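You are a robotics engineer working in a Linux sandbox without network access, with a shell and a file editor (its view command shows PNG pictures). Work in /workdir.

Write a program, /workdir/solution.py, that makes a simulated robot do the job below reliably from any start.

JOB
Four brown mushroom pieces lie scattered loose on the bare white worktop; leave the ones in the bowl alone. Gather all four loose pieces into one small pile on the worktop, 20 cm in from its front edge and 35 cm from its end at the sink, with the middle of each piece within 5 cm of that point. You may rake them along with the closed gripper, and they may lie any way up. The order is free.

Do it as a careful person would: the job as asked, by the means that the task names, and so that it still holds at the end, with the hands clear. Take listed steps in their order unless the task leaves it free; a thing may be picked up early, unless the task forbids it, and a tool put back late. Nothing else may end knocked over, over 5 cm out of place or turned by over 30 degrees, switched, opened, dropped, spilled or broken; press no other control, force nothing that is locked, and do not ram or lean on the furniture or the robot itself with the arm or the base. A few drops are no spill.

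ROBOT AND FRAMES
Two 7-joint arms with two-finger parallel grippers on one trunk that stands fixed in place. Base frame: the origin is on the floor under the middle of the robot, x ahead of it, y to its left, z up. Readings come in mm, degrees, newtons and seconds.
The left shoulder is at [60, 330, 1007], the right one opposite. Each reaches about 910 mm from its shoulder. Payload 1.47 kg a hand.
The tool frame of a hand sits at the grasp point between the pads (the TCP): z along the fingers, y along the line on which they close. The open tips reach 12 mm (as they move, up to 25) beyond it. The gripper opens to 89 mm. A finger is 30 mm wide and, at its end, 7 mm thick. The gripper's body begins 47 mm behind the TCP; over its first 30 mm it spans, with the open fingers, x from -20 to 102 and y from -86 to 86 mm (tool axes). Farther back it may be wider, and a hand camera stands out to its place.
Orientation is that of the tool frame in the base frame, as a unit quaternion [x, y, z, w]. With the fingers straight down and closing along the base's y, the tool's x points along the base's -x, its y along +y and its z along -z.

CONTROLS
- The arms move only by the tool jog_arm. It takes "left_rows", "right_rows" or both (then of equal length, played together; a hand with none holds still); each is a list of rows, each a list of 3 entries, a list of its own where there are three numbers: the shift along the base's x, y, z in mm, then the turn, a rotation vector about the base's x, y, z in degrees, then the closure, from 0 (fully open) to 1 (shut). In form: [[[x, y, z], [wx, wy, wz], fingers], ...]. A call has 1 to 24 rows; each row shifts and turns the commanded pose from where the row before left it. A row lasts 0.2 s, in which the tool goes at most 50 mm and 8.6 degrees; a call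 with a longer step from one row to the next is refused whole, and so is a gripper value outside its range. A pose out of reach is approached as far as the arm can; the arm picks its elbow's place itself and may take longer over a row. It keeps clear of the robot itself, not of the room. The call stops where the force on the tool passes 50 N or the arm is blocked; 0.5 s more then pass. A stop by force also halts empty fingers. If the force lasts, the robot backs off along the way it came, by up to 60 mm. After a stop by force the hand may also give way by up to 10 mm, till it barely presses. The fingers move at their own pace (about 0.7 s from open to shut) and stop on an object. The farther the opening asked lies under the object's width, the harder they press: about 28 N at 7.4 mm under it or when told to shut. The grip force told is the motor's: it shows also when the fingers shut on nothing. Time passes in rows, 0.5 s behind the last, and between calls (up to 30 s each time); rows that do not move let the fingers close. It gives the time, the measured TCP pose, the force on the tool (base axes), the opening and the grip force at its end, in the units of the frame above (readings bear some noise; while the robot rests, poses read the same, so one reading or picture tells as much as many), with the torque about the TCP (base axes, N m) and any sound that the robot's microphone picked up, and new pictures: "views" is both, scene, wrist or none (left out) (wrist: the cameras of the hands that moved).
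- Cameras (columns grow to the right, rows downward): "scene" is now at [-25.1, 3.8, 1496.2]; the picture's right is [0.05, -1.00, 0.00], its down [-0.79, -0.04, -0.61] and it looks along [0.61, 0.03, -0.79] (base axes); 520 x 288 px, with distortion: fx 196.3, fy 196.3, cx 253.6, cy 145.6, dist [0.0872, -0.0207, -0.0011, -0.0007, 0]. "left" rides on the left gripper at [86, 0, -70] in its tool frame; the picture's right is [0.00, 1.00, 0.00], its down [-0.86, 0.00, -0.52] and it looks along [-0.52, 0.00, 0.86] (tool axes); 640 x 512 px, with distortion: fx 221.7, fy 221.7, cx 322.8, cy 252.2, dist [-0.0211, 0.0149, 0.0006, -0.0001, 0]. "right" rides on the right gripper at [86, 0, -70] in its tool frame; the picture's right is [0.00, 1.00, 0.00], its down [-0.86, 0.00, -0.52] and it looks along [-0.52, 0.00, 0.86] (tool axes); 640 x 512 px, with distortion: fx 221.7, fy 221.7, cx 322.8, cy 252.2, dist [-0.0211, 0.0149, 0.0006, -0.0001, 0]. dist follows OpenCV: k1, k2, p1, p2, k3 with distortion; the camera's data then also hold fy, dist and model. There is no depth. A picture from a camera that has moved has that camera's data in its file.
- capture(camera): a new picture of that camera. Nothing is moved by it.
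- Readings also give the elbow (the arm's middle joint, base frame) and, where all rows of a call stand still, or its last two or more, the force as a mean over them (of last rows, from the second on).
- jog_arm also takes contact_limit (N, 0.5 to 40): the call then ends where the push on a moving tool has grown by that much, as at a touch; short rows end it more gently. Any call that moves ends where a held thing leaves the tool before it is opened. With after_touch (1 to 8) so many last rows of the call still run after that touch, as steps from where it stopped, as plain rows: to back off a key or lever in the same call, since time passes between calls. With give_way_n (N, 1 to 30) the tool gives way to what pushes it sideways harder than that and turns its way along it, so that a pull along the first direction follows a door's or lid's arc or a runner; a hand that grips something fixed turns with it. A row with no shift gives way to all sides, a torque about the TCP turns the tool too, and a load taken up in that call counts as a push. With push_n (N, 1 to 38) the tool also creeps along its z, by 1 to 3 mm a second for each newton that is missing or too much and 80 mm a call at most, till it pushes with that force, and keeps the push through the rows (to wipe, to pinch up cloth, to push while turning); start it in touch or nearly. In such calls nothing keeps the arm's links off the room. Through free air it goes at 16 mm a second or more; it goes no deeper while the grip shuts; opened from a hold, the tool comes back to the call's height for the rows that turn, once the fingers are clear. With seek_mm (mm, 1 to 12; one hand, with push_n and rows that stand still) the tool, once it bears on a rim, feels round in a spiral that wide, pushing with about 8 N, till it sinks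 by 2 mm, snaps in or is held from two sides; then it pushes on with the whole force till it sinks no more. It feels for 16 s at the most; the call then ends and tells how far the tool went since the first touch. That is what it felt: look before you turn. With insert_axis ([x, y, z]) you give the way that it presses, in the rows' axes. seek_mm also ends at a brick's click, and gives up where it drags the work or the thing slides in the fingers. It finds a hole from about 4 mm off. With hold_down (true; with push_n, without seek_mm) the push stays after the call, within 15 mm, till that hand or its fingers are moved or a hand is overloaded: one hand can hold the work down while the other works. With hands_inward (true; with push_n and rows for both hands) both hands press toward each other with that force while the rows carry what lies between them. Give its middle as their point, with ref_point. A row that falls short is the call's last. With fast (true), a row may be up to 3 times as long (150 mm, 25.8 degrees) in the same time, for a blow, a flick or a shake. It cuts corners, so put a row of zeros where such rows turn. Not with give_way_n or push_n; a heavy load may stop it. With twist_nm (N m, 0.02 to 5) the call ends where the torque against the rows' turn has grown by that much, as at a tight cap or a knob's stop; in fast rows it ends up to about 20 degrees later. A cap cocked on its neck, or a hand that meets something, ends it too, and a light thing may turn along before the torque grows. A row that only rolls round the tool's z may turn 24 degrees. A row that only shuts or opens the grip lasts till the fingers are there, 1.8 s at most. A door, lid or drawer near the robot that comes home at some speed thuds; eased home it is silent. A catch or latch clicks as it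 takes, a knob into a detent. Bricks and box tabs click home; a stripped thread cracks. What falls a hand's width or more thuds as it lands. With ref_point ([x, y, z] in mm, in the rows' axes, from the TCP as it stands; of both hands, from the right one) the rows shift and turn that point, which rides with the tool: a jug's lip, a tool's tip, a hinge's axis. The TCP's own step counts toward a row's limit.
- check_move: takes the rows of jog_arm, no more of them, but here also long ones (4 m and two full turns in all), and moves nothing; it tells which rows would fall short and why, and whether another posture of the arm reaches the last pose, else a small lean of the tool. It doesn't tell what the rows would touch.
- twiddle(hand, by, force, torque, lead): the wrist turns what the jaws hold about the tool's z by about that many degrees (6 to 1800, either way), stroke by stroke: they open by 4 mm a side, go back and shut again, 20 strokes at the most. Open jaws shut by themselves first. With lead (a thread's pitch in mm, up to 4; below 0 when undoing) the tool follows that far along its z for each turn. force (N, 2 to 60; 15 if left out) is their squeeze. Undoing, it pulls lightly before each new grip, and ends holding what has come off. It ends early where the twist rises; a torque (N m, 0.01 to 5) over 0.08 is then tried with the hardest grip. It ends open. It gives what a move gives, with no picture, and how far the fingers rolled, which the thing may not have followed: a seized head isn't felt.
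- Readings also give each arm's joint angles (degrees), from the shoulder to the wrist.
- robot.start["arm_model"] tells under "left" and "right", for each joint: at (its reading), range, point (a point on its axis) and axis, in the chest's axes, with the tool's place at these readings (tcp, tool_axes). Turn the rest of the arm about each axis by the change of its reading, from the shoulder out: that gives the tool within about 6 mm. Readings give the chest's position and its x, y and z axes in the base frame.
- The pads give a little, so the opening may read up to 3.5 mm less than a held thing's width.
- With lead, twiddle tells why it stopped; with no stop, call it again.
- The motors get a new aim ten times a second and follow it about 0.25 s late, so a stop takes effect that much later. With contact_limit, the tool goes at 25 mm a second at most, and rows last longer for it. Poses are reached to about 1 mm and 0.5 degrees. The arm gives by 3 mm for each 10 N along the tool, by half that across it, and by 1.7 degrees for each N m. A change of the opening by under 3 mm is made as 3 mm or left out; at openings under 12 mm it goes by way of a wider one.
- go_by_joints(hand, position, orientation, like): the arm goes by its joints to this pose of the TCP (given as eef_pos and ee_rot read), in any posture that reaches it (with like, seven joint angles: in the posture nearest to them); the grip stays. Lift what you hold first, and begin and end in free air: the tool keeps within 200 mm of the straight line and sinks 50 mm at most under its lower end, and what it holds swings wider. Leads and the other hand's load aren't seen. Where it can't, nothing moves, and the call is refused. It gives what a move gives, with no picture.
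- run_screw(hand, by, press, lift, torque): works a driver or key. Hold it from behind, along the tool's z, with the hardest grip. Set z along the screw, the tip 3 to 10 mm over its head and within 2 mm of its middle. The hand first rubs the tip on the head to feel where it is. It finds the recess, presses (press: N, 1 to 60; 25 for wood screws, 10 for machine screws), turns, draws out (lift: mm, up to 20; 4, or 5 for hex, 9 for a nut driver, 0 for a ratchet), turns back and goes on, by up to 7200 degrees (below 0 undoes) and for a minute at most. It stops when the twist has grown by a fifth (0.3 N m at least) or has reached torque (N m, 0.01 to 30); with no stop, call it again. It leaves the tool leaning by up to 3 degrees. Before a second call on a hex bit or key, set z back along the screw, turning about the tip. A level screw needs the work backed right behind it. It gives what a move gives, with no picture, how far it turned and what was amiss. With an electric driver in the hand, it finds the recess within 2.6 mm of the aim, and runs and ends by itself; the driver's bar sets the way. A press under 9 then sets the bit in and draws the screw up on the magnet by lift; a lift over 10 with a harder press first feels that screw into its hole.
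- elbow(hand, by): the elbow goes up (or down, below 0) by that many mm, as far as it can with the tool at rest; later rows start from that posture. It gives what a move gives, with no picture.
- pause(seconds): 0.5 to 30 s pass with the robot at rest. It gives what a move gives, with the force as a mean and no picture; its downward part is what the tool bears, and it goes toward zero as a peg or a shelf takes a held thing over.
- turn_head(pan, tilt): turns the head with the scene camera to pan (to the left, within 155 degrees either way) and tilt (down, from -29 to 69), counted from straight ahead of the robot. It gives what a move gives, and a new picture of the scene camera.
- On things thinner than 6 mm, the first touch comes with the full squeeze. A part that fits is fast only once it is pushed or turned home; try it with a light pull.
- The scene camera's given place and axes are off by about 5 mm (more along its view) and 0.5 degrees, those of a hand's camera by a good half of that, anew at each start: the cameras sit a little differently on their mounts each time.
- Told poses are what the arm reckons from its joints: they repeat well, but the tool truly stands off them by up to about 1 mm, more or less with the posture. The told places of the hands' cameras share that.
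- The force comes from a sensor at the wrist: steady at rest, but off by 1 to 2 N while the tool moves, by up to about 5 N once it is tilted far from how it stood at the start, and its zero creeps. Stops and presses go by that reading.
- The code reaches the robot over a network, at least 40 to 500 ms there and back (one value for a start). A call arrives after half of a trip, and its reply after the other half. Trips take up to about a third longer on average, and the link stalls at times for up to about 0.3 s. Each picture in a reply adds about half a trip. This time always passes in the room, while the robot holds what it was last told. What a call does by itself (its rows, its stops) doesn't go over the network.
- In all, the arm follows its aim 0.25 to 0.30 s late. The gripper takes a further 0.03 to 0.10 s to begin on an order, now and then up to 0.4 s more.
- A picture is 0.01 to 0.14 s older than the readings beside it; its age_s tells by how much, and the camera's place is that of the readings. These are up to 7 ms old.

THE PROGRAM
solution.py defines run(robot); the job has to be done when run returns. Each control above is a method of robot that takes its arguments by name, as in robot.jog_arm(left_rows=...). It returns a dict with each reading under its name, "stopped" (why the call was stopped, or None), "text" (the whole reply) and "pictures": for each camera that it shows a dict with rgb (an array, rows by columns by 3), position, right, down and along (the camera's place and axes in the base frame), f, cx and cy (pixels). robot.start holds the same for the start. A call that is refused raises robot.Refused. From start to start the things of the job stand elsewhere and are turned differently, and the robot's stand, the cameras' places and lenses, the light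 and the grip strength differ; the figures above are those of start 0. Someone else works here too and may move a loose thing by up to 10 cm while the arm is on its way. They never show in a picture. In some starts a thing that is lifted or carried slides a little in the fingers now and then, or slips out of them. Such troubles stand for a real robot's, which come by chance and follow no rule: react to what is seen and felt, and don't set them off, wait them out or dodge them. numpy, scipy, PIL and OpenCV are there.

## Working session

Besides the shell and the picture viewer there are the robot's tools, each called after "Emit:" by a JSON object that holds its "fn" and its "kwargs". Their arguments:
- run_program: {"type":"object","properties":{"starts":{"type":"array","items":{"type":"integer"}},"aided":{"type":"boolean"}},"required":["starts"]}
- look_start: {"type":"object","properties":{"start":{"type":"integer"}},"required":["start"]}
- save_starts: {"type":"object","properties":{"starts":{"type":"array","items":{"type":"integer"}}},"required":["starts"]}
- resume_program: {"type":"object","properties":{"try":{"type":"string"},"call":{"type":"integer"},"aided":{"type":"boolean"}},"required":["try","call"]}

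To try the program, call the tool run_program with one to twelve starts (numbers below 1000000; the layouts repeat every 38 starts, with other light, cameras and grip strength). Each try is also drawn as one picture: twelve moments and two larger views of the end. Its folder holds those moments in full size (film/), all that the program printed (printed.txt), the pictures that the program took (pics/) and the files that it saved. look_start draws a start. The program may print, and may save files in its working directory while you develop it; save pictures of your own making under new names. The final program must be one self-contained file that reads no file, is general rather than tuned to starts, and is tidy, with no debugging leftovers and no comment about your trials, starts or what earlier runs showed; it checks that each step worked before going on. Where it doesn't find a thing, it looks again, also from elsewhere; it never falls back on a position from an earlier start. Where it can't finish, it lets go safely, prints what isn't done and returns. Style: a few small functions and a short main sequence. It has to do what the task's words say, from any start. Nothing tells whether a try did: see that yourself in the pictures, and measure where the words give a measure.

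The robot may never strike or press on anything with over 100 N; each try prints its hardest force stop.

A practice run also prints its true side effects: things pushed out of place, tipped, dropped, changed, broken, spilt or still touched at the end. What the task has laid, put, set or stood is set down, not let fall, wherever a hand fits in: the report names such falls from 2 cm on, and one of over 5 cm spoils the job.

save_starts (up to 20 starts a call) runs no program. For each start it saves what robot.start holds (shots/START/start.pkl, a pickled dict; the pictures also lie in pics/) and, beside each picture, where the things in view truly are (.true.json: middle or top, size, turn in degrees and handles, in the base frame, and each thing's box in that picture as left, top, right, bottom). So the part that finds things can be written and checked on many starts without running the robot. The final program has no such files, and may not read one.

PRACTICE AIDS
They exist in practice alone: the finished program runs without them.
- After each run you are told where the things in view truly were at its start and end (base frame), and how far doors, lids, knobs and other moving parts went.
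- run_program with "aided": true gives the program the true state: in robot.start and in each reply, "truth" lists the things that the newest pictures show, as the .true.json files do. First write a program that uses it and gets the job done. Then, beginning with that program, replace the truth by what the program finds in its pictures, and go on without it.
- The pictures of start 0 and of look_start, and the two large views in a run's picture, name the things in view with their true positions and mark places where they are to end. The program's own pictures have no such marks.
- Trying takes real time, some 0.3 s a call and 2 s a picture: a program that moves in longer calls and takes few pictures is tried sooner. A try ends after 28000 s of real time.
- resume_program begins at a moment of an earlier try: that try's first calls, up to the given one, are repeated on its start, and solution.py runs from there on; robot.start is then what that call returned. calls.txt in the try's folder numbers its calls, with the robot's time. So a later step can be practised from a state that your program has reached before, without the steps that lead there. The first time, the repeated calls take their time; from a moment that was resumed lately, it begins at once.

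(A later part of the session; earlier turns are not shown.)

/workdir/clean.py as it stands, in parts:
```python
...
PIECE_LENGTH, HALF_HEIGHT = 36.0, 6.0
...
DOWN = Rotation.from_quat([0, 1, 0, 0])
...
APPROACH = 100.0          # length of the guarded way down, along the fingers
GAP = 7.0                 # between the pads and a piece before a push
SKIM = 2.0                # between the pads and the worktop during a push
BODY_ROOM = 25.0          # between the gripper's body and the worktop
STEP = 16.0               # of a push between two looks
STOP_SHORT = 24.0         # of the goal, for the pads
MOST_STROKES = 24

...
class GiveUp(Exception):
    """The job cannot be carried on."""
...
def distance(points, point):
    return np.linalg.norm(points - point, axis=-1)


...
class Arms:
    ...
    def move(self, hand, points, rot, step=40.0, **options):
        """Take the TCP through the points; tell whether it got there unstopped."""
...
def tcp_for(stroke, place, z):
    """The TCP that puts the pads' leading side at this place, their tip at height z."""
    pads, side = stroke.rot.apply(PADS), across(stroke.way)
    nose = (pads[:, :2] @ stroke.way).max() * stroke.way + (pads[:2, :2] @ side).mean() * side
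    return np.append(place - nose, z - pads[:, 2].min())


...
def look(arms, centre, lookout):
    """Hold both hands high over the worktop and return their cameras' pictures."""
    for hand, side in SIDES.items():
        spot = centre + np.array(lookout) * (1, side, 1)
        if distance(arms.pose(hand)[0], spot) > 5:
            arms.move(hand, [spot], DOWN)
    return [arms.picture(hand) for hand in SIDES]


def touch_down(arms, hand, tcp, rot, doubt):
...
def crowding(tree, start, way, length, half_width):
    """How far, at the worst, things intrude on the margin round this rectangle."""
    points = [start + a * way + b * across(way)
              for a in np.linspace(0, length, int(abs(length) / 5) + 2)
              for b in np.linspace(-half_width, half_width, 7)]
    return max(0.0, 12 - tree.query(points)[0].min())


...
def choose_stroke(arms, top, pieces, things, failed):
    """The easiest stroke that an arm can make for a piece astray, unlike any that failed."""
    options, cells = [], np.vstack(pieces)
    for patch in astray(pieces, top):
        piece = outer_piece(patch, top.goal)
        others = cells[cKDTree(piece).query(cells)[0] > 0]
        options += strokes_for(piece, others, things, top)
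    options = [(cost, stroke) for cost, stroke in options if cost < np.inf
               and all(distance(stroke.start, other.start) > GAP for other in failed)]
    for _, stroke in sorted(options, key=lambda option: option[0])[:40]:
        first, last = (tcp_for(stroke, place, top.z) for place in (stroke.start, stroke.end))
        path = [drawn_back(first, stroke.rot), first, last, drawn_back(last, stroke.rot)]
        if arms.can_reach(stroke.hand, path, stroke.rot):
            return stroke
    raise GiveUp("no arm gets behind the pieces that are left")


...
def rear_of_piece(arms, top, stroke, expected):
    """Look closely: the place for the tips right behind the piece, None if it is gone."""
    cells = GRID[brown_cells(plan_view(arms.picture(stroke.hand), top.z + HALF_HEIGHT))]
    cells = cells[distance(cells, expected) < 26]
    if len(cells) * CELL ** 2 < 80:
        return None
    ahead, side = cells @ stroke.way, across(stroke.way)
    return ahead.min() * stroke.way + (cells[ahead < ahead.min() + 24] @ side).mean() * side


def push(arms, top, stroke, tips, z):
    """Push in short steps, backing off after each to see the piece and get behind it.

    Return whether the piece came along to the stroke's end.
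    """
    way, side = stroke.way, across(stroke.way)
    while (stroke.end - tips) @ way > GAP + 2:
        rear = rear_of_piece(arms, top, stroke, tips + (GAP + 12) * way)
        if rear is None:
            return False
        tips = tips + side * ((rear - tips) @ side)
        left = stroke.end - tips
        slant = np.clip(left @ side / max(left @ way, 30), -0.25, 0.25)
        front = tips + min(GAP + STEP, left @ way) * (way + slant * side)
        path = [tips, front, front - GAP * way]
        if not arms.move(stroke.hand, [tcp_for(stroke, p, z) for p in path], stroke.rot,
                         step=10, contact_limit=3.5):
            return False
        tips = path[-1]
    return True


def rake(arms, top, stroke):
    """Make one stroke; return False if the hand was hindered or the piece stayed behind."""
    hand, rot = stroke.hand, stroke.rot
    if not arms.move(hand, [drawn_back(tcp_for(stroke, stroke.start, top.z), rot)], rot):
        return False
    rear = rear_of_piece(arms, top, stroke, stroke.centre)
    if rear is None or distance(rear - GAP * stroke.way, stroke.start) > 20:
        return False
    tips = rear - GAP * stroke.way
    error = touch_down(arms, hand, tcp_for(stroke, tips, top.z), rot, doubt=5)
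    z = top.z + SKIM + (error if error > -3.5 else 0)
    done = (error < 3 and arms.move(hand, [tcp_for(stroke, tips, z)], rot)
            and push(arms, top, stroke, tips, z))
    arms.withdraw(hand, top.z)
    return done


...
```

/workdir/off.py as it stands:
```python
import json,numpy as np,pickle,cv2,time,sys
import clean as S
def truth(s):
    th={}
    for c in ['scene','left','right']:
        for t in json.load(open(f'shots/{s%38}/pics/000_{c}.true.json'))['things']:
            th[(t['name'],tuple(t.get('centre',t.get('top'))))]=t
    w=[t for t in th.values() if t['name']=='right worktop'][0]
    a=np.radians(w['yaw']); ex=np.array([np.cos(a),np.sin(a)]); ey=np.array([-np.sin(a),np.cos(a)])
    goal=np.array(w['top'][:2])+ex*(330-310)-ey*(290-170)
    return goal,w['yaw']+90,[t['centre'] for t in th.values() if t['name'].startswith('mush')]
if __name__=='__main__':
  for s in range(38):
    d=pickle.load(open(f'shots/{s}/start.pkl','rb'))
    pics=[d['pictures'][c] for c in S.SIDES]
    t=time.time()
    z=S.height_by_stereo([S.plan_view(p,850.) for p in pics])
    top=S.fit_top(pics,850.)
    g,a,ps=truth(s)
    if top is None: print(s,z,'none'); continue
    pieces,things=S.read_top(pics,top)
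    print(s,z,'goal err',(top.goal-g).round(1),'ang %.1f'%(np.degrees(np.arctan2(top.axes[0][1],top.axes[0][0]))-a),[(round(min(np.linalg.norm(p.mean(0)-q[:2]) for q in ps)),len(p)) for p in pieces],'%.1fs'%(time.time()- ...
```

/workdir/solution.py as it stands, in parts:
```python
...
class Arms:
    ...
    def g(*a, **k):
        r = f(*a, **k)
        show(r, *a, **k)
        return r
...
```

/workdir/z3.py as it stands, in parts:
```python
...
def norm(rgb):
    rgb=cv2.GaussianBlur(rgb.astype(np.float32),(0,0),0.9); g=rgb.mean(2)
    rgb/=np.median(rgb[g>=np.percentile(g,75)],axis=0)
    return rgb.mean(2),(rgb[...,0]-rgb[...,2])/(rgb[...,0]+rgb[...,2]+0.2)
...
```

Emit:
{"fn": "run_program", "kwargs": {"starts": [60,61,62,64,65,66,67,68,69,70,71,72]}}

```text
start 60: the program ran to its end; ended at 197 s after 151 calls; force stops 0; side effects: none; picture: runs/013_start60/film.png
truly, at the start (base frame, mm): mushroom piece middle [502.0, 140.0, 856.0], turned -168.0 degrees; right worktop top [702.0, -52.0, 850.0], turned -94.0 degrees; mushroom piece middle [473.0, -219.0, 856.0], turned 66.0 degrees; mushroom piece middle [704.0, 43.0, 856.0], turned 41.0 degrees; mushroom piece middle [681.0, -211.0, 855.0], turned -94.0 degrees; trivet middle [723.0, 177.0, 859.0], turned -94.0 degrees
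truly, at the end (base frame, mm): mushroom piece middle [577.0, -46.0, 856.0], turned -157.0 degrees; right worktop top [702.0, -52.0, 850.0], turned -94.0 degrees; mushroom piece middle [568.0, -73.0, 856.0], turned 103.0 degrees; mushroom piece middle [600.0, -57.0, 856.0], turned 20.0 degrees; mushroom piece middle [591.0, -79.0, 855.0], turned -91.0 degrees; trivet middle [723.0, 177.0, 859.0], turned -94.0 degrees
truly, parts that move: right food cupboard door turns from 0 (shut) to 108 (open) degrees: 0 at the start, 0 to 0 on the way, 0 at the end; right ring key slides from 0 (shut) to 2 (open) mm: -0 at the start, -0 to -0 on the way, -0 at the end; left food cupboard door turns from 0 (shut) to 108 (open) degrees: 0 at the start, 0 to 0 on the way, 0 at the end
touch -2.8 top [582.3 -62.6] 849.2 [ 0.998 -0.059]
survey t=23 [([104.0, 188.0], 123, 203), ([104.0, 547.0], 118, 228), ([300.0, 208.0], 161, 190), ([307.0, 462.0], 101, 166)]
stroke right piece [104. 188.] way [0.56 0.83] end [188. 329.] lean 0 strain 0
hover [-3. -3.] touch 0.2 4/0 -0/1 -0/2 -1/2 -0/1 -0/1 -0/2 0/1 0/1 0/2 -1/2 -0/3 ok
survey t=68 [([104.0, 547.0], 118, 228), ([192.0, 341.0], 149, 25), ([300.0, 208.0], 164, 190), ([308.0, 462.0], 102, 166)]
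stroke left piece [104. 547.] way [ 0.38 -0.92] end [190. 372.] lean 10 strain 0
hover [ 8. -3.] touch 0.7 6/-1 9/1 8/1 9/1 9/1 8/1 7/1 9/1 9/1 8/1 8/2 9/2 9/3 ok
survey t=113 [([185.0, 355.0], 289, 32), ([300.0, 208.0], 158, 189), ([307.0, 462.0], 102, 166)]
stroke right piece [300. 208.] way [-0.53  0.85] end [214. 330.] lean 10 strain 0
hover [ 7. -1.] touch 0.0 4/1 -4/-1 -5/-1 -5/-0 -3/-1 -3/-0 -4/-1 -6/-1 -5/-1 -4/-0 -4/-1 ok
survey t=152 [([192.0, 350.0], 471, 32), ([308.0, 461.0], 101, 165)]
stroke left piece [308. 461.] way [-0.74 -0.68] end [217. 367.] lean 20 strain 0
hover [ 5. -2.] touch 0.8 4/-0 11/-1 8/-1 9/1 10/1 9/1 7/2 7/2 8/-0 ok
survey t=197 [([196.0, 350.0], 556, 31)]
Done: the four pieces lie in one pile at the goal.

start 61: the program ran to its end; ended at 262 s after 157 calls; force stops 0; side effects: none; picture: runs/013_start61/film.png
truly, at the start (base frame, mm): mushroom piece middle [459.0, 205.0, 856.0], turned 154.0 degrees; right worktop top [641.0, 69.0, 850.0], turned -87.0 degrees; mushroom piece middle [467.0, -133.0, 856.0], turned -72.0 degrees; mushroom piece middle [634.0, 157.0, 856.0], turned 59.0 degrees; mushroom piece middle [613.0, -110.0, 855.0], turned 6.0 degrees; trivet middle [635.0, 299.0, 859.0], turned -87.0 degrees
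truly, at the end (base frame, mm): mushroom piece middle [511.0, 56.0, 856.0], turned 179.0 degrees; right worktop top [641.0, 69.0, 850.0], turned -87.0 degrees; mushroom piece middle [507.0, 34.0, 856.0], turned -19.0 degrees; mushroom piece middle [538.0, 54.0, 856.0], turned 163.0 degrees; mushroom piece middle [532.0, 31.0, 855.0], turned 32.0 degrees; trivet middle [635.0, 299.0, 859.0], turned -87.0 degrees
truly, parts that move: right food cupboard door turns from 0 (shut) to 108 (open) degrees: 0 at the start, 0 to 0 on the way, 0 at the end; right ring key slides from 0 (shut) to 2 (open) mm: -0 at the start, -0 to -0 on the way, -0 at the end; left food cupboard door turns from 0 (shut) to 108 (open) degrees: 0 at the start, 0 to 0 on the way, 0 at the end
touch 3.7 top [522.4  43.2] 849.7 [0.998 0.056]
survey t=25 [([145.0, 515.0], 120, 189), ([134.0, 174.0], 112, 201), ([280.0, 190.0], 147, 194), ([316.0, 456.0], 108, 169)]
stroke left piece [145. 515.] way [ 0.37 -0.93] end [192. 373.] lean 0 strain 0
hover [ 2. -2.] touch 0.0 5/0 3/3 2/2 3/0 2/1 2/0 2/1 3/1 3/1 2/2 3/2 ok
survey t=78 [([134.0, 174.0], 113, 201), ([194.0, 366.0], 156, 29), ([279.0, 190.0], 148, 194), ([315.0, 456.0], 103, 167)]
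stroke right piece [134. 174.] way [0.3  0.95] end [192. 328.] lean 0 strain 0
hover [-1.  0.] touch -0.6 8/-0 4/2 5/3 3/1 4/1 4/1 4/1 5/1 4/1 5/1 5/3 ok
survey t=131 [([190.0, 329.0], 125, 34), ([196.0, 361.0], 132, 23), ([279.0, 190.0], 149, 194), ([315.0, 456.0], 105, 167)]
stroke right piece [279. 190.] way [-0.49  0.87] end [211. 328.] lean 0 strain 1
hover [1. 3.] touch -0.6 9/-0 6/1 5/1 6/0 6/0 6/0 6/-0 7/1 6/-0 6/0 6/3 ok
survey t=182 [([195.0, 344.0], 422, 35), ([315.0, 456.0], 105, 167)]
stroke left piece [315. 456.] way [-0.81 -0.58] end [234. 404.] lean 10 strain 0
hover [ 1. -0.] touch 0.1 5/0 7/2 5/0 5/1 5/2 4/3 3/3 ok
survey t=221 [([195.0, 344.0], 419, 35), ([226.0, 395.0], 107, 63)]
stroke left piece [226. 395.] way [-0.45 -0.89] end [212. 371.] lean 0 strain 0
hover [ 2. -2.] touch 0.0 3/0 5/2 5/-1 ok
survey t=260 [([198.0, 346.0], 517, 33)]
Done: the four pieces lie in one pile at the goal.

start 62: the program ran to its end; ended at 193 s after 135 calls; force stops 0; side effects: none; picture: runs/013_start62/film.png
truly, at the start (base frame, mm): mushroom piece middle [526.0, 128.0, 856.0], turned -95.0 degrees; right worktop top [713.0, -18.0, 850.0], turned -95.0 degrees; mushroom piece middle [500.0, -146.0, 856.0], turned 94.0 degrees; mushroom piece middle [701.0, 28.0, 856.0], turned 134.0 degrees; mushroom piece middle [689.0, -177.0, 855.0], turned -95.0 degrees
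truly, at the end (base frame, mm): mushroom piece middle [583.0, -13.0, 856.0], turned -155.0 degrees; right worktop top [713.0, -18.0, 850.0], turned -95.0 degrees; mushroom piece middle [576.0, -38.0, 856.0], turned 95.0 degrees; mushroom piece middle [608.0, -27.0, 856.0], turned 124.0 degrees; mushroom piece middle [598.0, -46.0, 855.0], turned -92.0 degrees; trivet middle [738.0, 211.0, 859.0], turned -95.0 degrees
truly, parts that move: right food cupboard door turns from 0 (shut) to 108 (open) degrees: 0 at the start, 0 to 0 on the way, 0 at the end; left food cupboard door turns from 0 (shut) to 108 (open) degrees: 0 at the start, 0 to 0 on the way, 0 at the end
touch 1.9 top [590.7 -28.5] 849.9 [ 0.996 -0.084]
survey t=23 [([120.0, 225.0], 122, 161), ([117.0, 502.0], 118, 188), ([301.0, 218.0], 138, 181), ([296.0, 419.0], 89, 127)]
stroke right piece [120. 225.] way [0.61 0.8 ] end [187. 330.] lean 0 strain 0
hover [ 0. -1.] touch -0.1 4/-0 -0/1 -0/1 1/0 -1/0 -1/0 -1/0 0/1 -0/1 ok
survey t=64 [([117.0, 502.0], 116, 187), ([190.0, 338.0], 132, 27), ([301.0, 218.0], 131, 181), ([296.0, 419.0], 93, 127)]
stroke left piece [117. 502.] way [ 0.4  -0.92] end [189. 371.] lean 10 strain 0
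hover [ 6. -2.] touch -0.3 7/1 9/-2 9/-2 7/-0 7/0 7/1 7/-0 7/1 7/0 7/1 ok
survey t=108 [([184.0, 358.0], 269, 35), ([301.0, 219.0], 139, 181), ([296.0, 419.0], 91, 127)]
stroke right piece [301. 219.] way [-0.54  0.84] end [215. 331.] lean 10 strain 0
hover [ 7. -8.] touch 0.3 3/0 -2/0 -3/0 -3/0 -3/-0 -3/-0 -4/-0 -3/0 -4/0 -2/0 -3/2 ok
survey t=151 [([190.0, 353.0], 421, 35), ([296.0, 419.0], 93, 128)]
stroke left piece [296. 419.] way [-0.86 -0.51] end [220. 364.] lean 20 strain 0
hover [ 6. -5.] touch -0.2 6/0 9/1 6/2 6/2 7/3 6/3 9/1 ok
survey t=192 [([195.0, 352.0], 533, 32)]
Done: the four pieces lie in one pile at the goal.

start 64: the program ran to its end; ended at 211 s after 141 calls; force stops 0; side effects: none; picture: runs/013_start64/film.png
truly, at the start (base frame, mm): mushroom piece middle [471.0, 130.0, 856.0], turned -104.0 degrees; right worktop top [667.0, 50.0, 850.0], turned -88.0 degrees; mushroom piece middle [472.0, -136.0, 856.0], turned -76.0 degrees; mushroom piece middle [659.0, 112.0, 856.0], turned -125.0 degrees; mushroom piece middle [684.0, -125.0, 855.0], turned 67.0 degrees; trivet middle [665.0, 281.0, 859.0], turned -88.0 degrees
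truly, at the end (base frame, mm): mushroom piece middle [534.0, 42.0, 856.0], turned -142.0 degrees; right worktop top [667.0, 50.0, 850.0], turned -88.0 degrees; mushroom piece middle [534.0, 17.0, 856.0], turned -30.0 degrees; mushroom piece middle [558.0, 38.0, 856.0], turned -160.0 degrees; mushroom piece middle [558.0, 18.0, 855.0], turned 41.0 degrees; trivet middle [665.0, 281.0, 859.0], turned -88.0 degrees
truly, parts that move: right food cupboard door turns from 0 (shut) to 108 (open) degrees: 0 at the start, 0 to 0 on the way, 0 at the end; left food cupboard door turns from 0 (shut) to 108 (open) degrees: 0 at the start, 0 to 0 on the way, 0 at the end
touch -3.2 top [546.5  28.4] 848.8 [1.    0.024]
survey t=24 [([120.0, 188.0], 124, 194), ([125.0, 454.0], 127, 141), ([312.0, 430.0], 102, 149), ([331.0, 193.0], 148, 220)]
stroke right piece [120. 188.] way [0.42 0.91] end [189. 329.] lean 0 strain 0
hover [ 1. -1.] touch 0.0 6/0 5/2 4/1 4/1 4/1 4/0 2/1 4/1 4/1 5/1 5/1 ok
survey t=72 [([125.0, 454.0], 126, 141), ([190.0, 335.0], 141, 29), ([312.0, 430.0], 103, 149), ([331.0, 193.0], 148, 220)]
stroke left piece [125. 454.] way [ 0.61 -0.8 ] end [186. 369.] lean 0 strain 0
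hover [3. 1.] touch 0.6 3/-1 2/-1 1/0 -1/-0 1/1 1/-0 1/-0 -1/-0 ok
survey t=113 [([188.0, 350.0], 319, 31), ([312.0, 430.0], 104, 149), ([330.0, 193.0], 147, 220)]
stroke left piece [312. 430.] way [-0.8 -0.6] end [219. 364.] lean 10 strain 0
hover [3. 1.] touch 0.5 5/-0 3/-0 3/0 3/-1 3/-1 3/-1 2/-0 1/-0 ok
survey t=152 [([193.0, 352.0], 413, 31), ([330.0, 193.0], 148, 220)]
stroke right piece [330. 193.] way [-0.66  0.75] end [215. 332.] lean 20 strain 0
hover [1. 3.] touch 0.3 6/0 5/-3 6/-0 4/0 5/-0 5/-0 4/0 5/0 5/-0 6/0 4/1 6/1 6/1 ok
survey t=210 [([197.0, 350.0], 547, 32)]
Done: the four pieces lie in one pile at the goal.

start 65: the program ran to its end; ended at 191 s after 143 calls; force stops 0; side effects: none; picture: runs/013_start65/film.png
truly, at the start (base frame, mm): mushroom piece middle [532.0, 145.0, 856.0], turned 52.0 degrees; right worktop top [716.0, -32.0, 850.0], turned -95.0 degrees; mushroom piece middle [503.0, -183.0, 856.0], turned -95.0 degrees; mushroom piece middle [692.0, 39.0, 856.0], turned -6.0 degrees; mushroom piece middle [695.0, -200.0, 855.0], turned 127.0 degrees
truly, at the end (base frame, mm): mushroom piece middle [592.0, -19.0, 856.0], turned 28.0 degrees; right worktop top [716.0, -32.0, 850.0], turned -95.0 degrees; mushroom piece middle [581.0, -52.0, 856.0], turned -54.0 degrees; mushroom piece middle [616.0, -35.0, 856.0], turned 18.0 degrees; mushroom piece middle [602.0, -52.0, 855.0], turned 128.0 degrees; trivet middle [743.0, 197.0, 859.0], turned -95.0 degrees
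truly, parts that move: right food cupboard door turns from 0 (shut) to 108 (open) degrees: 0 at the start, 0 to 0 on the way, 0 at the end; right ring key slides from 0 (shut) to 2 (open) mm: -0 at the start, -0 to -0 on the way, -0 at the end; left food cupboard door turns from 0 (shut) to 108 (open) degrees: 0 at the start, 0 to 0 on the way, 0 at the end
touch -1.3 top [594. -38.] 849.7 [ 0.996 -0.091]
survey t=23 [([120.0, 198.0], 119, 185), ([118.0, 526.0], 120, 205), ([287.0, 435.0], 98, 132), ([316.0, 197.0], 149, 208)]
stroke right piece [120. 198.] way [0.54 0.84] end [189. 329.] lean 0 strain 0
hover [ 2. -0.] touch 0.1 5/1 5/2 5/3 5/2 5/1 5/1 5/1 4/1 4/2 5/2 ok
survey t=64 [([118.0, 526.0], 121, 205), ([188.0, 336.0], 136, 31), ([287.0, 435.0], 99, 132), ([316.0, 198.0], 150, 209)]
stroke left piece [118. 526.] way [ 0.34 -0.94] end [190. 372.] lean 10 strain 0
hover [ 3. -1.] touch 0.2 4/0 5/-0 4/1 5/1 5/1 4/2 5/1 4/1 4/2 4/1 4/3 4/3 ok
survey t=109 [([191.0, 353.0], 308, 29), ([288.0, 435.0], 99, 132), ([316.0, 197.0], 150, 209)]
stroke right piece [316. 197.] way [-0.53  0.85] end [214. 331.] lean 10 strain 0
hover [-3.  5.] touch 0.6 5/1 5/-1 5/-0 4/-0 3/-1 5/-1 5/-1 4/-1 5/-1 5/-1 5/-2 5/4 ok
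survey t=152 [([197.0, 350.0], 447, 29), ([287.0, 435.0], 97, 132)]
stroke left piece [287. 435.] way [-0.78 -0.63] end [217. 367.] lean 20 strain 0
hover [ 1. -1.] touch 0.2 2/-0 2/3 3/3 3/4 1/3 2/4 3/-0 ok
survey t=191 [([203.0, 342.0], 365, 32), ([194.0, 367.0], 143, 32)]
Done: the four pieces lie in one pile at the goal.

start 66: the program ran to its end; ended at 186 s after 135 calls; force stops 0; side effects: none; picture: runs/013_start66/film.png
truly, at the start (base frame, mm): mushroom piece middle [440.0, 145.0, 856.0], turned -23.0 degrees; right worktop top [635.0, 20.0, 850.0], turned -87.0 degrees; mushroom piece middle [469.0, -117.0, 856.0], turned 131.0 degrees; mushroom piece middle [630.0, 108.0, 856.0], turned -26.0 degrees; mushroom piece middle [615.0, -128.0, 855.0], turned 51.0 degrees; trivet middle [629.0, 250.0, 859.0], turned -87.0 degrees
truly, at the end (base frame, mm): mushroom piece middle [512.0, 12.0, 856.0], turned 38.0 degrees; right worktop top [635.0, 20.0, 850.0], turned -87.0 degrees; mushroom piece middle [506.0, -18.0, 856.0], turned 113.0 degrees; mushroom piece middle [532.0, 3.0, 856.0], turned -22.0 degrees; mushroom piece middle [529.0, -16.0, 855.0], turned 41.0 degrees; trivet middle [629.0, 250.0, 859.0], turned -87.0 degrees
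truly, parts that move: right food cupboard door turns from 0 (shut) to 108 (open) degrees: 0 at the start, 0 to 0 on the way, 0 at the end; left food cupboard door turns from 0 (shut) to 108 (open) degrees: 0 at the start, 0 to 0 on the way, 0 at the end; right ring key slides from 0 (shut) to 2 (open) mm: -0 at the start, -0 to -0 on the way, -0 at the end
touch 1.0 top [519.7  -6.2] 849.0 [0.999 0.042]
survey t=23 [([129.0, 503.0], 113, 183), ([146.0, 239.0], 125, 133), ([291.0, 222.0], 122, 168), ([317.0, 458.0], 93, 169)]
stroke left piece [129. 503.] way [ 0.46 -0.89] end [190. 372.] lean 0 strain 0
hover [-7.  4.] touch 1.2 5/-0 -1/2 0/3 0/1 -1/0 -0/1 -1/0 -0/0 -0/-0 -0/1 -2/0 ok
survey t=66 [([147.0, 239.0], 123, 133), ([196.0, 367.0], 147, 30), ([291.0, 222.0], 122, 168), ([318.0, 459.0], 95, 170)]
stroke right piece [147. 239.] way [0.4  0.92] end [190. 328.] lean 0 strain 0
hover [1. 3.] touch 0.0 5/0 5/-1 5/0 5/1 7/-0 4/0 5/0 ok
survey t=101 [([193.0, 349.0], 274, 29), ([291.0, 221.0], 125, 168), ([318.0, 459.0], 93, 169)]
stroke right piece [291. 221.] way [-0.61  0.79] end [214. 330.] lean 0 strain 2
hover [-0.  2.] touch 0.2 7/0 8/-1 6/-0 6/-0 7/1 7/-1 6/-0 9/-0 7/2 ok
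survey t=139 [([198.0, 346.0], 418, 29), ([319.0, 459.0], 91, 170)]
stroke left piece [319. 459.] way [-0.71 -0.71] end [218. 366.] lean 10 strain 0
hover [-1.  3.] touch 1.7 6/1 1/0 0/0 1/0 1/0 1/0 2/1 1/1 1/1 2/-2 ok
survey t=185 [([200.0, 349.0], 505, 29)]
Done: the four pieces lie in one pile at the goal.

start 67: the program ran to its end; ended at 234 s after 161 calls; force stops 0; side effects: none; picture: runs/013_start67/film.png
truly, at the start (base frame, mm): mushroom piece middle [514.0, 96.0, 856.0], turned -87.0 degrees; right worktop top [692.0, -44.0, 850.0], turned -92.0 degrees; mushroom piece middle [487.0, -224.0, 856.0], turned -178.0 degrees; mushroom piece middle [686.0, 61.0, 856.0], turned 158.0 degrees; mushroom piece middle [698.0, -217.0, 855.0], turned 158.0 degrees; trivet middle [704.0, 186.0, 859.0], turned -92.0 degrees
truly, at the end (base frame, mm): mushroom piece middle [556.0, -53.0, 856.0], turned 170.0 degrees; right worktop top [692.0, -44.0, 850.0], turned -92.0 degrees; mushroom piece middle [562.0, -72.0, 856.0], turned -179.0 degrees; mushroom piece middle [578.0, -44.0, 856.0], turned 165.0 degrees; mushroom piece middle [587.0, -68.0, 855.0], turned 162.0 degrees; trivet middle [704.0, 186.0, 859.0], turned -92.0 degrees
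truly, parts that move: right food cupboard door turns from 0 (shut) to 108 (open) degrees: 0 at the start, 0 to 0 on the way, 0 at the end; left food cupboard door turns from 0 (shut) to 108 (open) degrees: 0 at the start, 0 to 0 on the way, 0 at the end; right ring key slides from 0 (shut) to 2 (open) mm: -0 at the start, -0 to -0 on the way, -0 at the end
touch -1.5 top [571.6 -59. ] 848.5 [ 1.    -0.028]
survey t=25 [([122.0, 182.0], 111, 197), ([137.0, 505.0], 124, 182), ([312.0, 474.0], 97, 176), ([334.0, 193.0], 156, 222)]
stroke right piece [122. 182.] way [0.45 0.9 ] end [190. 328.] lean 0 strain 0
hover [-4. -0.] touch 0.2 6/-0 3/1 3/1 3/0 3/0 2/1 3/0 3/1 2/-0 3/0 3/0 ok
survey t=72 [([137.0, 505.0], 122, 182), ([194.0, 336.0], 131, 28), ([312.0, 473.0], 100, 176), ([334.0, 193.0], 157, 223)]
stroke left piece [137. 505.] way [ 0.35 -0.94] end [191. 372.] lean 10 strain 0
hover [1. 1.] touch 0.7 4/1 2/-1 2/-3 3/-2 2/-0 0/-0 1/-1 -1/-0 1/-1 -0/-1 ok
survey t=115 [([193.0, 351.0], 314, 28), ([312.0, 474.0], 102, 176), ([334.0, 193.0], 156, 223)]
stroke right piece [334. 193.] way [-0.63  0.78] end [216. 332.] lean 20 strain 0
hover [-4.  4.] touch 1.1 5/-0 -1/-1 -2/-0 -1/-0 0/-1 -0/-1 -1/-1 -1/-1 -1/-2 -0/-1 -0/-3 1/-3 ok
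survey t=162 [([199.0, 348.0], 397, 29), ([312.0, 473.0], 93, 176)]
stroke left piece [312. 473.] way [-0.96 -0.28] end [226. 446.] lean 20 strain 0
hover [-1.  0.] touch 1.0 -1/0 -3/1 -3/-0 -4/1 -3/0 -3/1 -2/1 ok
survey t=195 [([199.0, 348.0], 409, 29), ([219.0, 443.0], 95, 104)]
stroke left piece [219. 443.] way [-0.23 -0.97] end [205. 373.] lean 10 strain 0
hover [0. 0.] touch 0.2 3/0 3/-1 2/-0 3/0 2/-0 ok
survey t=234 [([199.0, 348.0], 483, 32)]
Done: the four pieces lie in one pile at the goal.

start 68: the program ran to its end; ended at 221 s after 130 calls; force stops 0; side effects: none; picture: runs/013_start68/film.png
truly, at the start (base frame, mm): mushroom piece middle [435.0, 75.0, 856.0], turned -125.0 degrees; right worktop top [641.0, -36.0, 850.0], turned -95.0 degrees; mushroom piece middle [413.0, -175.0, 856.0], turned -164.0 degrees; mushroom piece middle [625.0, -27.0, 856.0], turned 149.0 degrees; mushroom piece middle [573.0, -201.0, 855.0], turned 71.0 degrees; trivet middle [667.0, 193.0, 859.0], turned -95.0 degrees
truly, at the end (base frame, mm): mushroom piece middle [511.0, -30.0, 856.0], turned -144.0 degrees; right worktop top [641.0, -36.0, 850.0], turned -95.0 degrees; mushroom piece middle [509.0, -51.0, 856.0], turned -171.0 degrees; mushroom piece middle [539.0, -42.0, 856.0], turned 174.0 degrees; mushroom piece middle [528.0, -59.0, 855.0], turned 23.0 degrees; trivet middle [667.0, 193.0, 859.0], turned -95.0 degrees
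truly, parts that move: right food cupboard door turns from 0 (shut) to 108 (open) degrees: 0 at the start, 0 to 0 on the way, 0 at the end; left food cupboard door turns from 0 (shut) to 108 (open) degrees: 0 at the start, 0 to 0 on the way, 0 at the end
touch 4.7 top [523.2 -42.9] 849.7 [ 0.996 -0.084]
survey t=24 [([105.0, 208.0], 120, 184), ([102.0, 462.0], 120, 158), ([264.0, 194.0], 112, 182), ([298.0, 377.0], 99, 113)]
stroke right piece [105. 208.] way [0.63 0.78] end [187. 330.] lean 0 strain 0
hover [-5.  1.] touch 0.0 7/0 4/-1 3/-2 4/-0 3/1 3/0 4/0 4/1 4/0 2/0 ok
survey t=76 [([102.0, 462.0], 122, 158), ([192.0, 332.0], 141, 33), ([264.0, 194.0], 116, 182), ([298.0, 377.0], 100, 113)]
stroke left piece [102. 462.] way [ 0.59 -0.81] end [184. 368.] lean 0 strain 0
hover [ 1. -1.] touch -0.3 4/-0 1/-0 2/-0 2/-0 2/-0 3/-0 2/-1 2/-1 2/-1 ok
survey t=123 [([190.0, 345.0], 301, 33), ([264.0, 194.0], 117, 182), ([298.0, 377.0], 100, 113)]
stroke right piece [264. 194.] way [-0.3   0.95] end [209. 328.] lean 0 strain 0
hover [0. 0.] touch -0.1 6/-0 6/-0 4/-1 3/-0 6/-2 5/-3 5/-1 4/-1 5/-1 6/3 ok
survey t=172 [([195.0, 343.0], 424, 33), ([298.0, 376.0], 99, 112)]
stroke right piece [298. 376.] way [-0.98 -0.18] end [223. 356.] lean 10 strain 3
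hover [ 4. -3.] touch 0.8 7/-1 1/1 0/2 2/1 1/2 2/4 ok
survey t=220 [([199.0, 345.0], 505, 33)]
Done: the four pieces lie in one pile at the goal.

start 69: the program ran to its end; ended at 204 s after 142 calls; force stops 0; side effects: none; picture: runs/013_start69/film.png
truly, at the start (base frame, mm): mushroom piece middle [493.0, 133.0, 856.0], turned 77.0 degrees; right worktop top [699.0, 42.0, 850.0], turned -89.0 degrees; mushroom piece middle [502.0, -142.0, 856.0], turned 33.0 degrees; mushroom piece middle [682.0, 110.0, 856.0], turned -53.0 degrees; mushroom piece middle [700.0, -161.0, 855.0], turned 26.0 degrees; trivet middle [702.0, 272.0, 859.0], turned -89.0 degrees
truly, at the end (base frame, mm): mushroom piece middle [571.0, 35.0, 856.0], turned 46.0 degrees; right worktop top [699.0, 42.0, 850.0], turned -89.0 degrees; mushroom piece middle [568.0, 12.0, 856.0], turned -32.0 degrees; mushroom piece middle [597.0, 28.0, 856.0], turned -42.0 degrees; mushroom piece middle [591.0, 8.0, 855.0], turned 35.0 degrees; trivet middle [702.0, 272.0, 859.0], turned -89.0 degrees
truly, parts that move: right food cupboard door turns from 0 (shut) to 108 (open) degrees: 0 at the start, 0 to 0 on the way, 0 at the end; left food cupboard door turns from 0 (shut) to 108 (open) degrees: 0 at the start, 0 to 0 on the way, 0 at the end
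touch 5.2 top [583.  20.] 849.2 [ 1. -0.]
survey t=22 [([116.0, 186.0], 115, 199), ([113.0, 466.0], 115, 157), ([298.0, 443.0], 90, 144), ([313.0, 178.0], 139, 219)]
stroke left piece [113. 466.] way [ 0.6 -0.8] end [186. 369.] lean 0 strain 0
hover [-6. -0.] touch 0.2 6/1 0/-0 0/-1 -1/-1 0/-0 0/-1 0/-1 1/-1 0/-1 ok
survey t=64 [([116.0, 186.0], 118, 199), ([189.0, 369.0], 142, 34), ([298.0, 443.0], 90, 144), ([313.0, 178.0], 135, 219)]
stroke right piece [116. 186.] way [0.46 0.89] end [189. 329.] lean 0 strain 1
hover [2. 3.] touch 0.0 6/-0 7/0 7/-1 6/-1 7/-3 7/-3 8/-2 6/-2 6/-1 7/-2 5/-3 ok
survey t=110 [([193.0, 355.0], 292, 33), ([298.0, 444.0], 92, 145), ([313.0, 178.0], 133, 219)]
stroke right piece [313. 178.] way [-0.55  0.84] end [213. 330.] lean 10 strain 2
hover [ 2. -6.] touch 0.0 7/0 8/1 7/1 8/0 10/0 7/1 8/1 8/1 9/0 8/1 8/1 9/2 8/3 ok
survey t=158 [([194.0, 355.0], 416, 33), ([298.0, 443.0], 90, 144)]
stroke left piece [298. 443.] way [-0.72 -0.69] end [217. 367.] lean 10 strain 3
hover [5. 3.] touch 0.5 7/1 1/0 -1/1 -0/0 1/1 0/1 1/1 -0/-1 ok
survey t=204 [([200.0, 356.0], 499, 32)]
Done: the four pieces lie in one pile at the goal.

start 70: the program ran to its end; ended at 191 s after 143 calls; force stops 0; side effects: none; picture: runs/013_start70/film.png
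truly, at the start (base frame, mm): mushroom piece middle [475.0, 83.0, 856.0], turned -72.0 degrees; right worktop top [672.0, -29.0, 850.0], turned -97.0 degrees; mushroom piece middle [444.0, -217.0, 856.0], turned 170.0 degrees; mushroom piece middle [656.0, 34.0, 856.0], turned 121.0 degrees; mushroom piece middle [593.0, -215.0, 855.0], turned 45.0 degrees; trivet middle [705.0, 198.0, 859.0], turned -97.0 degrees
truly, at the end (base frame, mm): mushroom piece middle [539.0, -18.0, 856.0], turned -150.0 degrees; right worktop top [672.0, -29.0, 850.0], turned -97.0 degrees; mushroom piece middle [538.0, -35.0, 856.0], turned -172.0 degrees; mushroom piece middle [565.0, -24.0, 856.0], turned 119.0 degrees; mushroom piece middle [556.0, -44.0, 855.0], turned 15.0 degrees; trivet middle [705.0, 198.0, 859.0], turned -97.0 degrees
truly, parts that move: right food cupboard door turns from 0 (shut) to 108 (open) degrees: 0 at the start, 0 to 0 on the way, 0 at the end; left food cupboard door turns from 0 (shut) to 108 (open) degrees: 0 at the start, 0 to 0 on the way, 0 at the end
touch -2.3 top [552.  -31.7] 849.7 [ 0.993 -0.115]
survey t=23 [([118.0, 152.0], 105, 225), ([108.0, 453.0], 115, 154), ([263.0, 170.0], 107, 203), ([294.0, 424.0], 101, 129)]
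stroke right piece [118. 152.] way [0.49 0.87] end [191. 328.] lean 0 strain 0
hover [-3.  2.] touch -0.2 6/-1 6/1 6/0 5/0 5/0 5/1 6/0 5/1 5/1 6/1 6/1 5/2 6/1 ok
survey t=70 [([108.0, 453.0], 116, 154), ([194.0, 332.0], 124, 31), ([263.0, 170.0], 106, 203), ([294.0, 424.0], 101, 129)]
stroke left piece [108. 453.] way [ 0.58 -0.82] end [184. 368.] lean 0 strain 0
hover [4. 4.] touch -0.3 3/-0 3/-1 3/-2 2/-2 -0/-0 2/-0 -1/-1 1/0 0/-0 ok
survey t=109 [([192.0, 345.0], 290, 31), ([263.0, 170.0], 103, 203), ([294.0, 424.0], 102, 129)]
stroke right piece [263. 170.] way [-0.22  0.98] end [208. 327.] lean 0 strain 0
hover [0. 0.] touch -0.2 7/-0 8/-2 8/-1 7/-1 5/-0 6/-0 6/0 7/0 7/-0 8/1 8/1 7/4 ok
survey t=151 [([195.0, 344.0], 390, 31), ([294.0, 424.0], 102, 129)]
stroke left piece [294. 424.] way [-0.85 -0.52] end [219. 365.] lean 10 strain 5
hover [2. 3.] touch -0.2 1/-0 1/-0 2/0 4/1 3/-0 2/1 2/0 ok
survey t=190 [([199.0, 348.0], 471, 29)]
Done: the four pieces lie in one pile at the goal.

start 71: the program ran to its end; ended at 197 s after 148 calls; force stops 0; side effects: none; picture: runs/013_start71/film.png
truly, at the start (base frame, mm): mushroom piece middle [461.0, 211.0, 856.0], turned 132.0 degrees; right worktop top [661.0, 35.0, 850.0], turned -92.0 degrees; mushroom piece middle [457.0, -128.0, 856.0], turned -92.0 degrees; mushroom piece middle [681.0, 122.0, 856.0], turned -23.0 degrees; mushroom piece middle [645.0, -125.0, 855.0], turned -92.0 degrees; trivet middle [673.0, 265.0, 859.0], turned -92.0 degrees
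truly, at the end (base frame, mm): mushroom piece middle [531.0, 35.0, 856.0], turned -160.0 degrees; right worktop top [661.0, 35.0, 850.0], turned -92.0 degrees; mushroom piece middle [523.0, 7.0, 856.0], turned -43.0 degrees; mushroom piece middle [562.0, 19.0, 856.0], turned -26.0 degrees; mushroom piece middle [546.0, 4.0, 855.0], turned -88.0 degrees; trivet middle [673.0, 265.0, 859.0], turned -92.0 degrees
truly, parts that move: right food cupboard door turns from 0 (shut) to 108 (open) degrees: 0 at the start, 0 to 0 on the way, 0 at the end; left food cupboard door turns from 0 (shut) to 108 (open) degrees: 0 at the start, 0 to 0 on the way, 0 at the end; right ring key slides from 0 (shut) to 2 (open) mm: -0 at the start, -0 to -0 on the way, -0 at the end
touch 9.5 top [538.6  18.7] 849.5 [ 0.999 -0.049]
survey t=20 [([119.0, 197.0], 114, 186), ([118.0, 541.0], 115, 225), ([313.0, 221.0], 156, 187), ([336.0, 465.0], 92, 188)]
stroke right piece [119. 197.] way [0.51 0.86] end [189. 329.] lean 0 strain 0
hover [10.  7.] touch 0.0 6/-0 12/2 12/2 10/1 12/0 11/1 12/0 11/0 11/0 11/1 ok
survey t=61 [([117.0, 541.0], 116, 225), ([184.0, 331.0], 125, 36), ([313.0, 220.0], 154, 187), ([337.0, 465.0], 93, 188)]
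stroke left piece [117. 541.] way [ 0.35 -0.94] end [190. 372.] lean 0 strain 0
hover [-5. -1.] touch -0.1 8/1 2/1 1/2 0/2 0/0 -1/0 1/-0 2/1 1/0 -1/1 -2/0 -0/0 1/0 ok
survey t=109 [([193.0, 358.0], 293, 33), ([313.0, 220.0], 155, 188), ([337.0, 465.0], 93, 188)]
stroke right piece [313. 220.] way [-0.62  0.79] end [216. 332.] lean 10 strain 0
hover [-7. -0.] touch 0.2 5/0 10/1 8/1 10/1 10/1 9/1 10/1 10/1 11/2 10/2 ok
survey t=148 [([197.0, 355.0], 458, 33), ([337.0, 465.0], 93, 188)]
stroke left piece [337. 465.] way [-0.8  -0.61] end [218. 365.] lean 20 strain 0
hover [ 1. -2.] touch 0.5 5/1 1/1 2/1 3/2 3/3 2/2 1/3 1/4 2/4 1/6 1/-1 ok
survey t=196 [([202.0, 354.0], 564, 34)]
Done: the four pieces lie in one pile at the goal.

start 72: the program ran to its end; ended at 247 s after 145 calls; force stops 0; side effects: none; picture: runs/013_start72/film.png
truly, at the start (base frame, mm): mushroom piece middle [476.0, 123.0, 856.0], turned -81.0 degrees; right worktop top [696.0, 56.0, 850.0], turned -86.0 degrees; mushroom piece middle [497.0, -178.0, 856.0], turned 52.0 degrees; mushroom piece middle [688.0, 58.0, 856.0], turned 59.0 degrees; mushroom piece middle [699.0, -139.0, 855.0], turned 23.0 degrees; trivet middle [684.0, 286.0, 859.0], turned -86.0 degrees
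truly, at the end (base frame, mm): mushroom piece middle [564.0, 38.0, 856.0], turned -137.0 degrees; right worktop top [696.0, 56.0, 850.0], turned -86.0 degrees; mushroom piece middle [569.0, 22.0, 856.0], turned 54.0 degrees; mushroom piece middle [595.0, 28.0, 856.0], turned 104.0 degrees; mushroom piece middle [584.0, 10.0, 855.0], turned 37.0 degrees; trivet middle [684.0, 286.0, 859.0], turned -86.0 degrees
truly, parts that move: right food cupboard door turns from 0 (shut) to 108 (open) degrees: 0 at the start, 0 to 0 on the way, 0 at the end; left food cupboard door turns from 0 (shut) to 108 (open) degrees: 0 at the start, 0 to 0 on the way, 0 at the end
touch -1.9 top [578.6  27.5] 849.1 [0.997 0.077]
survey t=26 [([104.0, 452.0], 121, 154), ([104.0, 150.0], 122, 237), ([310.0, 370.0], 111, 123), ([305.0, 173.0], 146, 219)]
stroke left piece [104. 452.] way [ 0.74 -0.67] end [184. 367.] lean 0 strain 0
hover [2. 4.] touch 0.2 4/0 2/-2 -1/-1 -0/-0 1/0 0/-0 -1/-0 1/0 0/-1 ok
survey t=76 [([104.0, 151.0], 123, 237), ([186.0, 362.0], 150, 29), ([310.0, 372.0], 109, 124), ([306.0, 175.0], 149, 218)]
stroke right piece [104. 151.] way [0.36 0.93] end [190. 328.] lean 0 strain 1
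hover [2. 2.] touch 0.1 6/0 5/0 5/1 6/0 5/0 5/0 4/-0 5/0 6/0 5/-0 6/-1 6/0 6/0 5/2 ok
survey t=140 [([193.0, 350.0], 276, 28), ([310.0, 372.0], 110, 124), ([306.0, 175.0], 148, 218)]
stroke right piece [306. 175.] way [-0.58  0.81] end [212. 329.] lean 10 strain 4
hover [1. 1.] touch -0.3 9/0 8/1 8/-0 7/0 9/1 7/0 7/0 7/1 8/-0 7/1 7/1 7/0 ok
survey t=194 [([197.0, 346.0], 399, 30), ([310.0, 372.0], 109, 124)]
stroke left piece [310. 372.] way [-0.96 -0.27] end [224. 355.] lean 20 strain 0
hover [ 1. -0.] touch 1.0 3/0 2/2 2/2 -0/3 -2/3 1/3 1/5 ok
survey t=246 [([199.0, 346.0], 484, 33)]
Done: the four pieces lie in one pile at the goal.
```

```bash
cd /workdir && cp clean.py v4.py && python - <<'E'
s=open('clean.py').read()
def rep(a,b):
    global s
    assert s.count(a)==1,a
    s=s.replace(a,b)
rep('''GAP = 7.0                 # between the pads and a piece before a push
''','''GAP = 10.0                # between the pads and a piece as they come down
''')
rep('''STEP = 16.0               # of a push between two looks
''','''STEP, BACK_OFF = 16.0, 7.0   # of a push between two looks
''')
rep('''    while (stroke.end - tips) @ way > GAP + 2:
        rear = rear_of_piece(arms, top, stroke, tips + (GAP + 12) * way)
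''','''    while (stroke.end - tips) @ way > BACK_OFF + 2:
        rear = rear_of_piece(arms, top, stroke, tips + (BACK_OFF + PIECE_LENGTH / 3) * way)
''')
rep('min(GAP + STEP, left @ way)','min(BACK_OFF + STEP, left @ way)')
rep('front - GAP * way]','front - BACK_OFF * way]')
rep('distance(stroke.start, other.start) > GAP for','distance(stroke.start, other.start) > 8 for')
rep('''            arms.move(hand, [spot], DOWN)
    return [arms''','''            arms.move(hand, [spot], DOWN)
            if arms.now["stopped"]:
                raise GiveUp(f"the {hand} hand was stopped on its way to look")
    return [arms''')
rep('''    cells = cells[distance(cells, expected) < 26]
''','''    cells = cells[distance(cells, expected) < 26]
''')
rep('''    z = top.z + SKIM + (error if error > -3.5 else 0)
    done = (error < 3 and arms.move(hand, [tcp_for(stroke, tips, z)], rot)
''','''    hindered, beyond_edge = error > 3, error < -3.5
    z = top.z + SKIM + (0 if beyond_edge else error)
    done = (not hindered and arms.move(hand, [tcp_for(stroke, tips, z)], rot)
''')
rep('''STEP, BACK_OFF = 16.0, 7.0   # of a push between two looks
''','''STEP = 16.0               # of a push between two looks
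BACK_OFF = 7.0            # after each step
''')
open('clean.py','w').write(s)
E
cp clean.py solution.py; python -m pyflakes solution.py 2>&1 | head; python - <<'E'
import numpy as np,solution as S
from scipy.spatial import cKDTree
print(S.crowding(cKDTree(np.zeros((0,2))),np.zeros(2),np.array([1.,0]),30,10))
E
cat > score.py <<'E'
import sys,re,numpy as np
from off import truth
for l in sys.stdin:
    if not l.strip(): continue
    v=list(map(float,l.split())); s=int(v[0]); g=truth(s)[0]
    d=np.linalg.norm(np.reshape(v[1:],(4,2))-g,axis=1); print(s,g.round(),d.round(),'OK' if d.max()<50 else 'FAIL')
E
python -c "print([(n,n%38) for n in (1023,2050,3077,4104,5093,6121,7190,8221,9213,10240,11229,12333)])"; wc -l solution.py; grep -n print solution.py
```

```text
python3.13: No module named pyflakes
0.0
[(1023, 35), (2050, 36), (3077, 37), (4104, 0), (5093, 1), (6121, 3), (7190, 8), (8221, 13), (9213, 17), (10240, 18), (11229, 19), (12333, 21)]
508 solution.py
504:        print("Done: the four pieces lie in one pile at the goal.")
506:        print("The pile is not finished:", reason)
```

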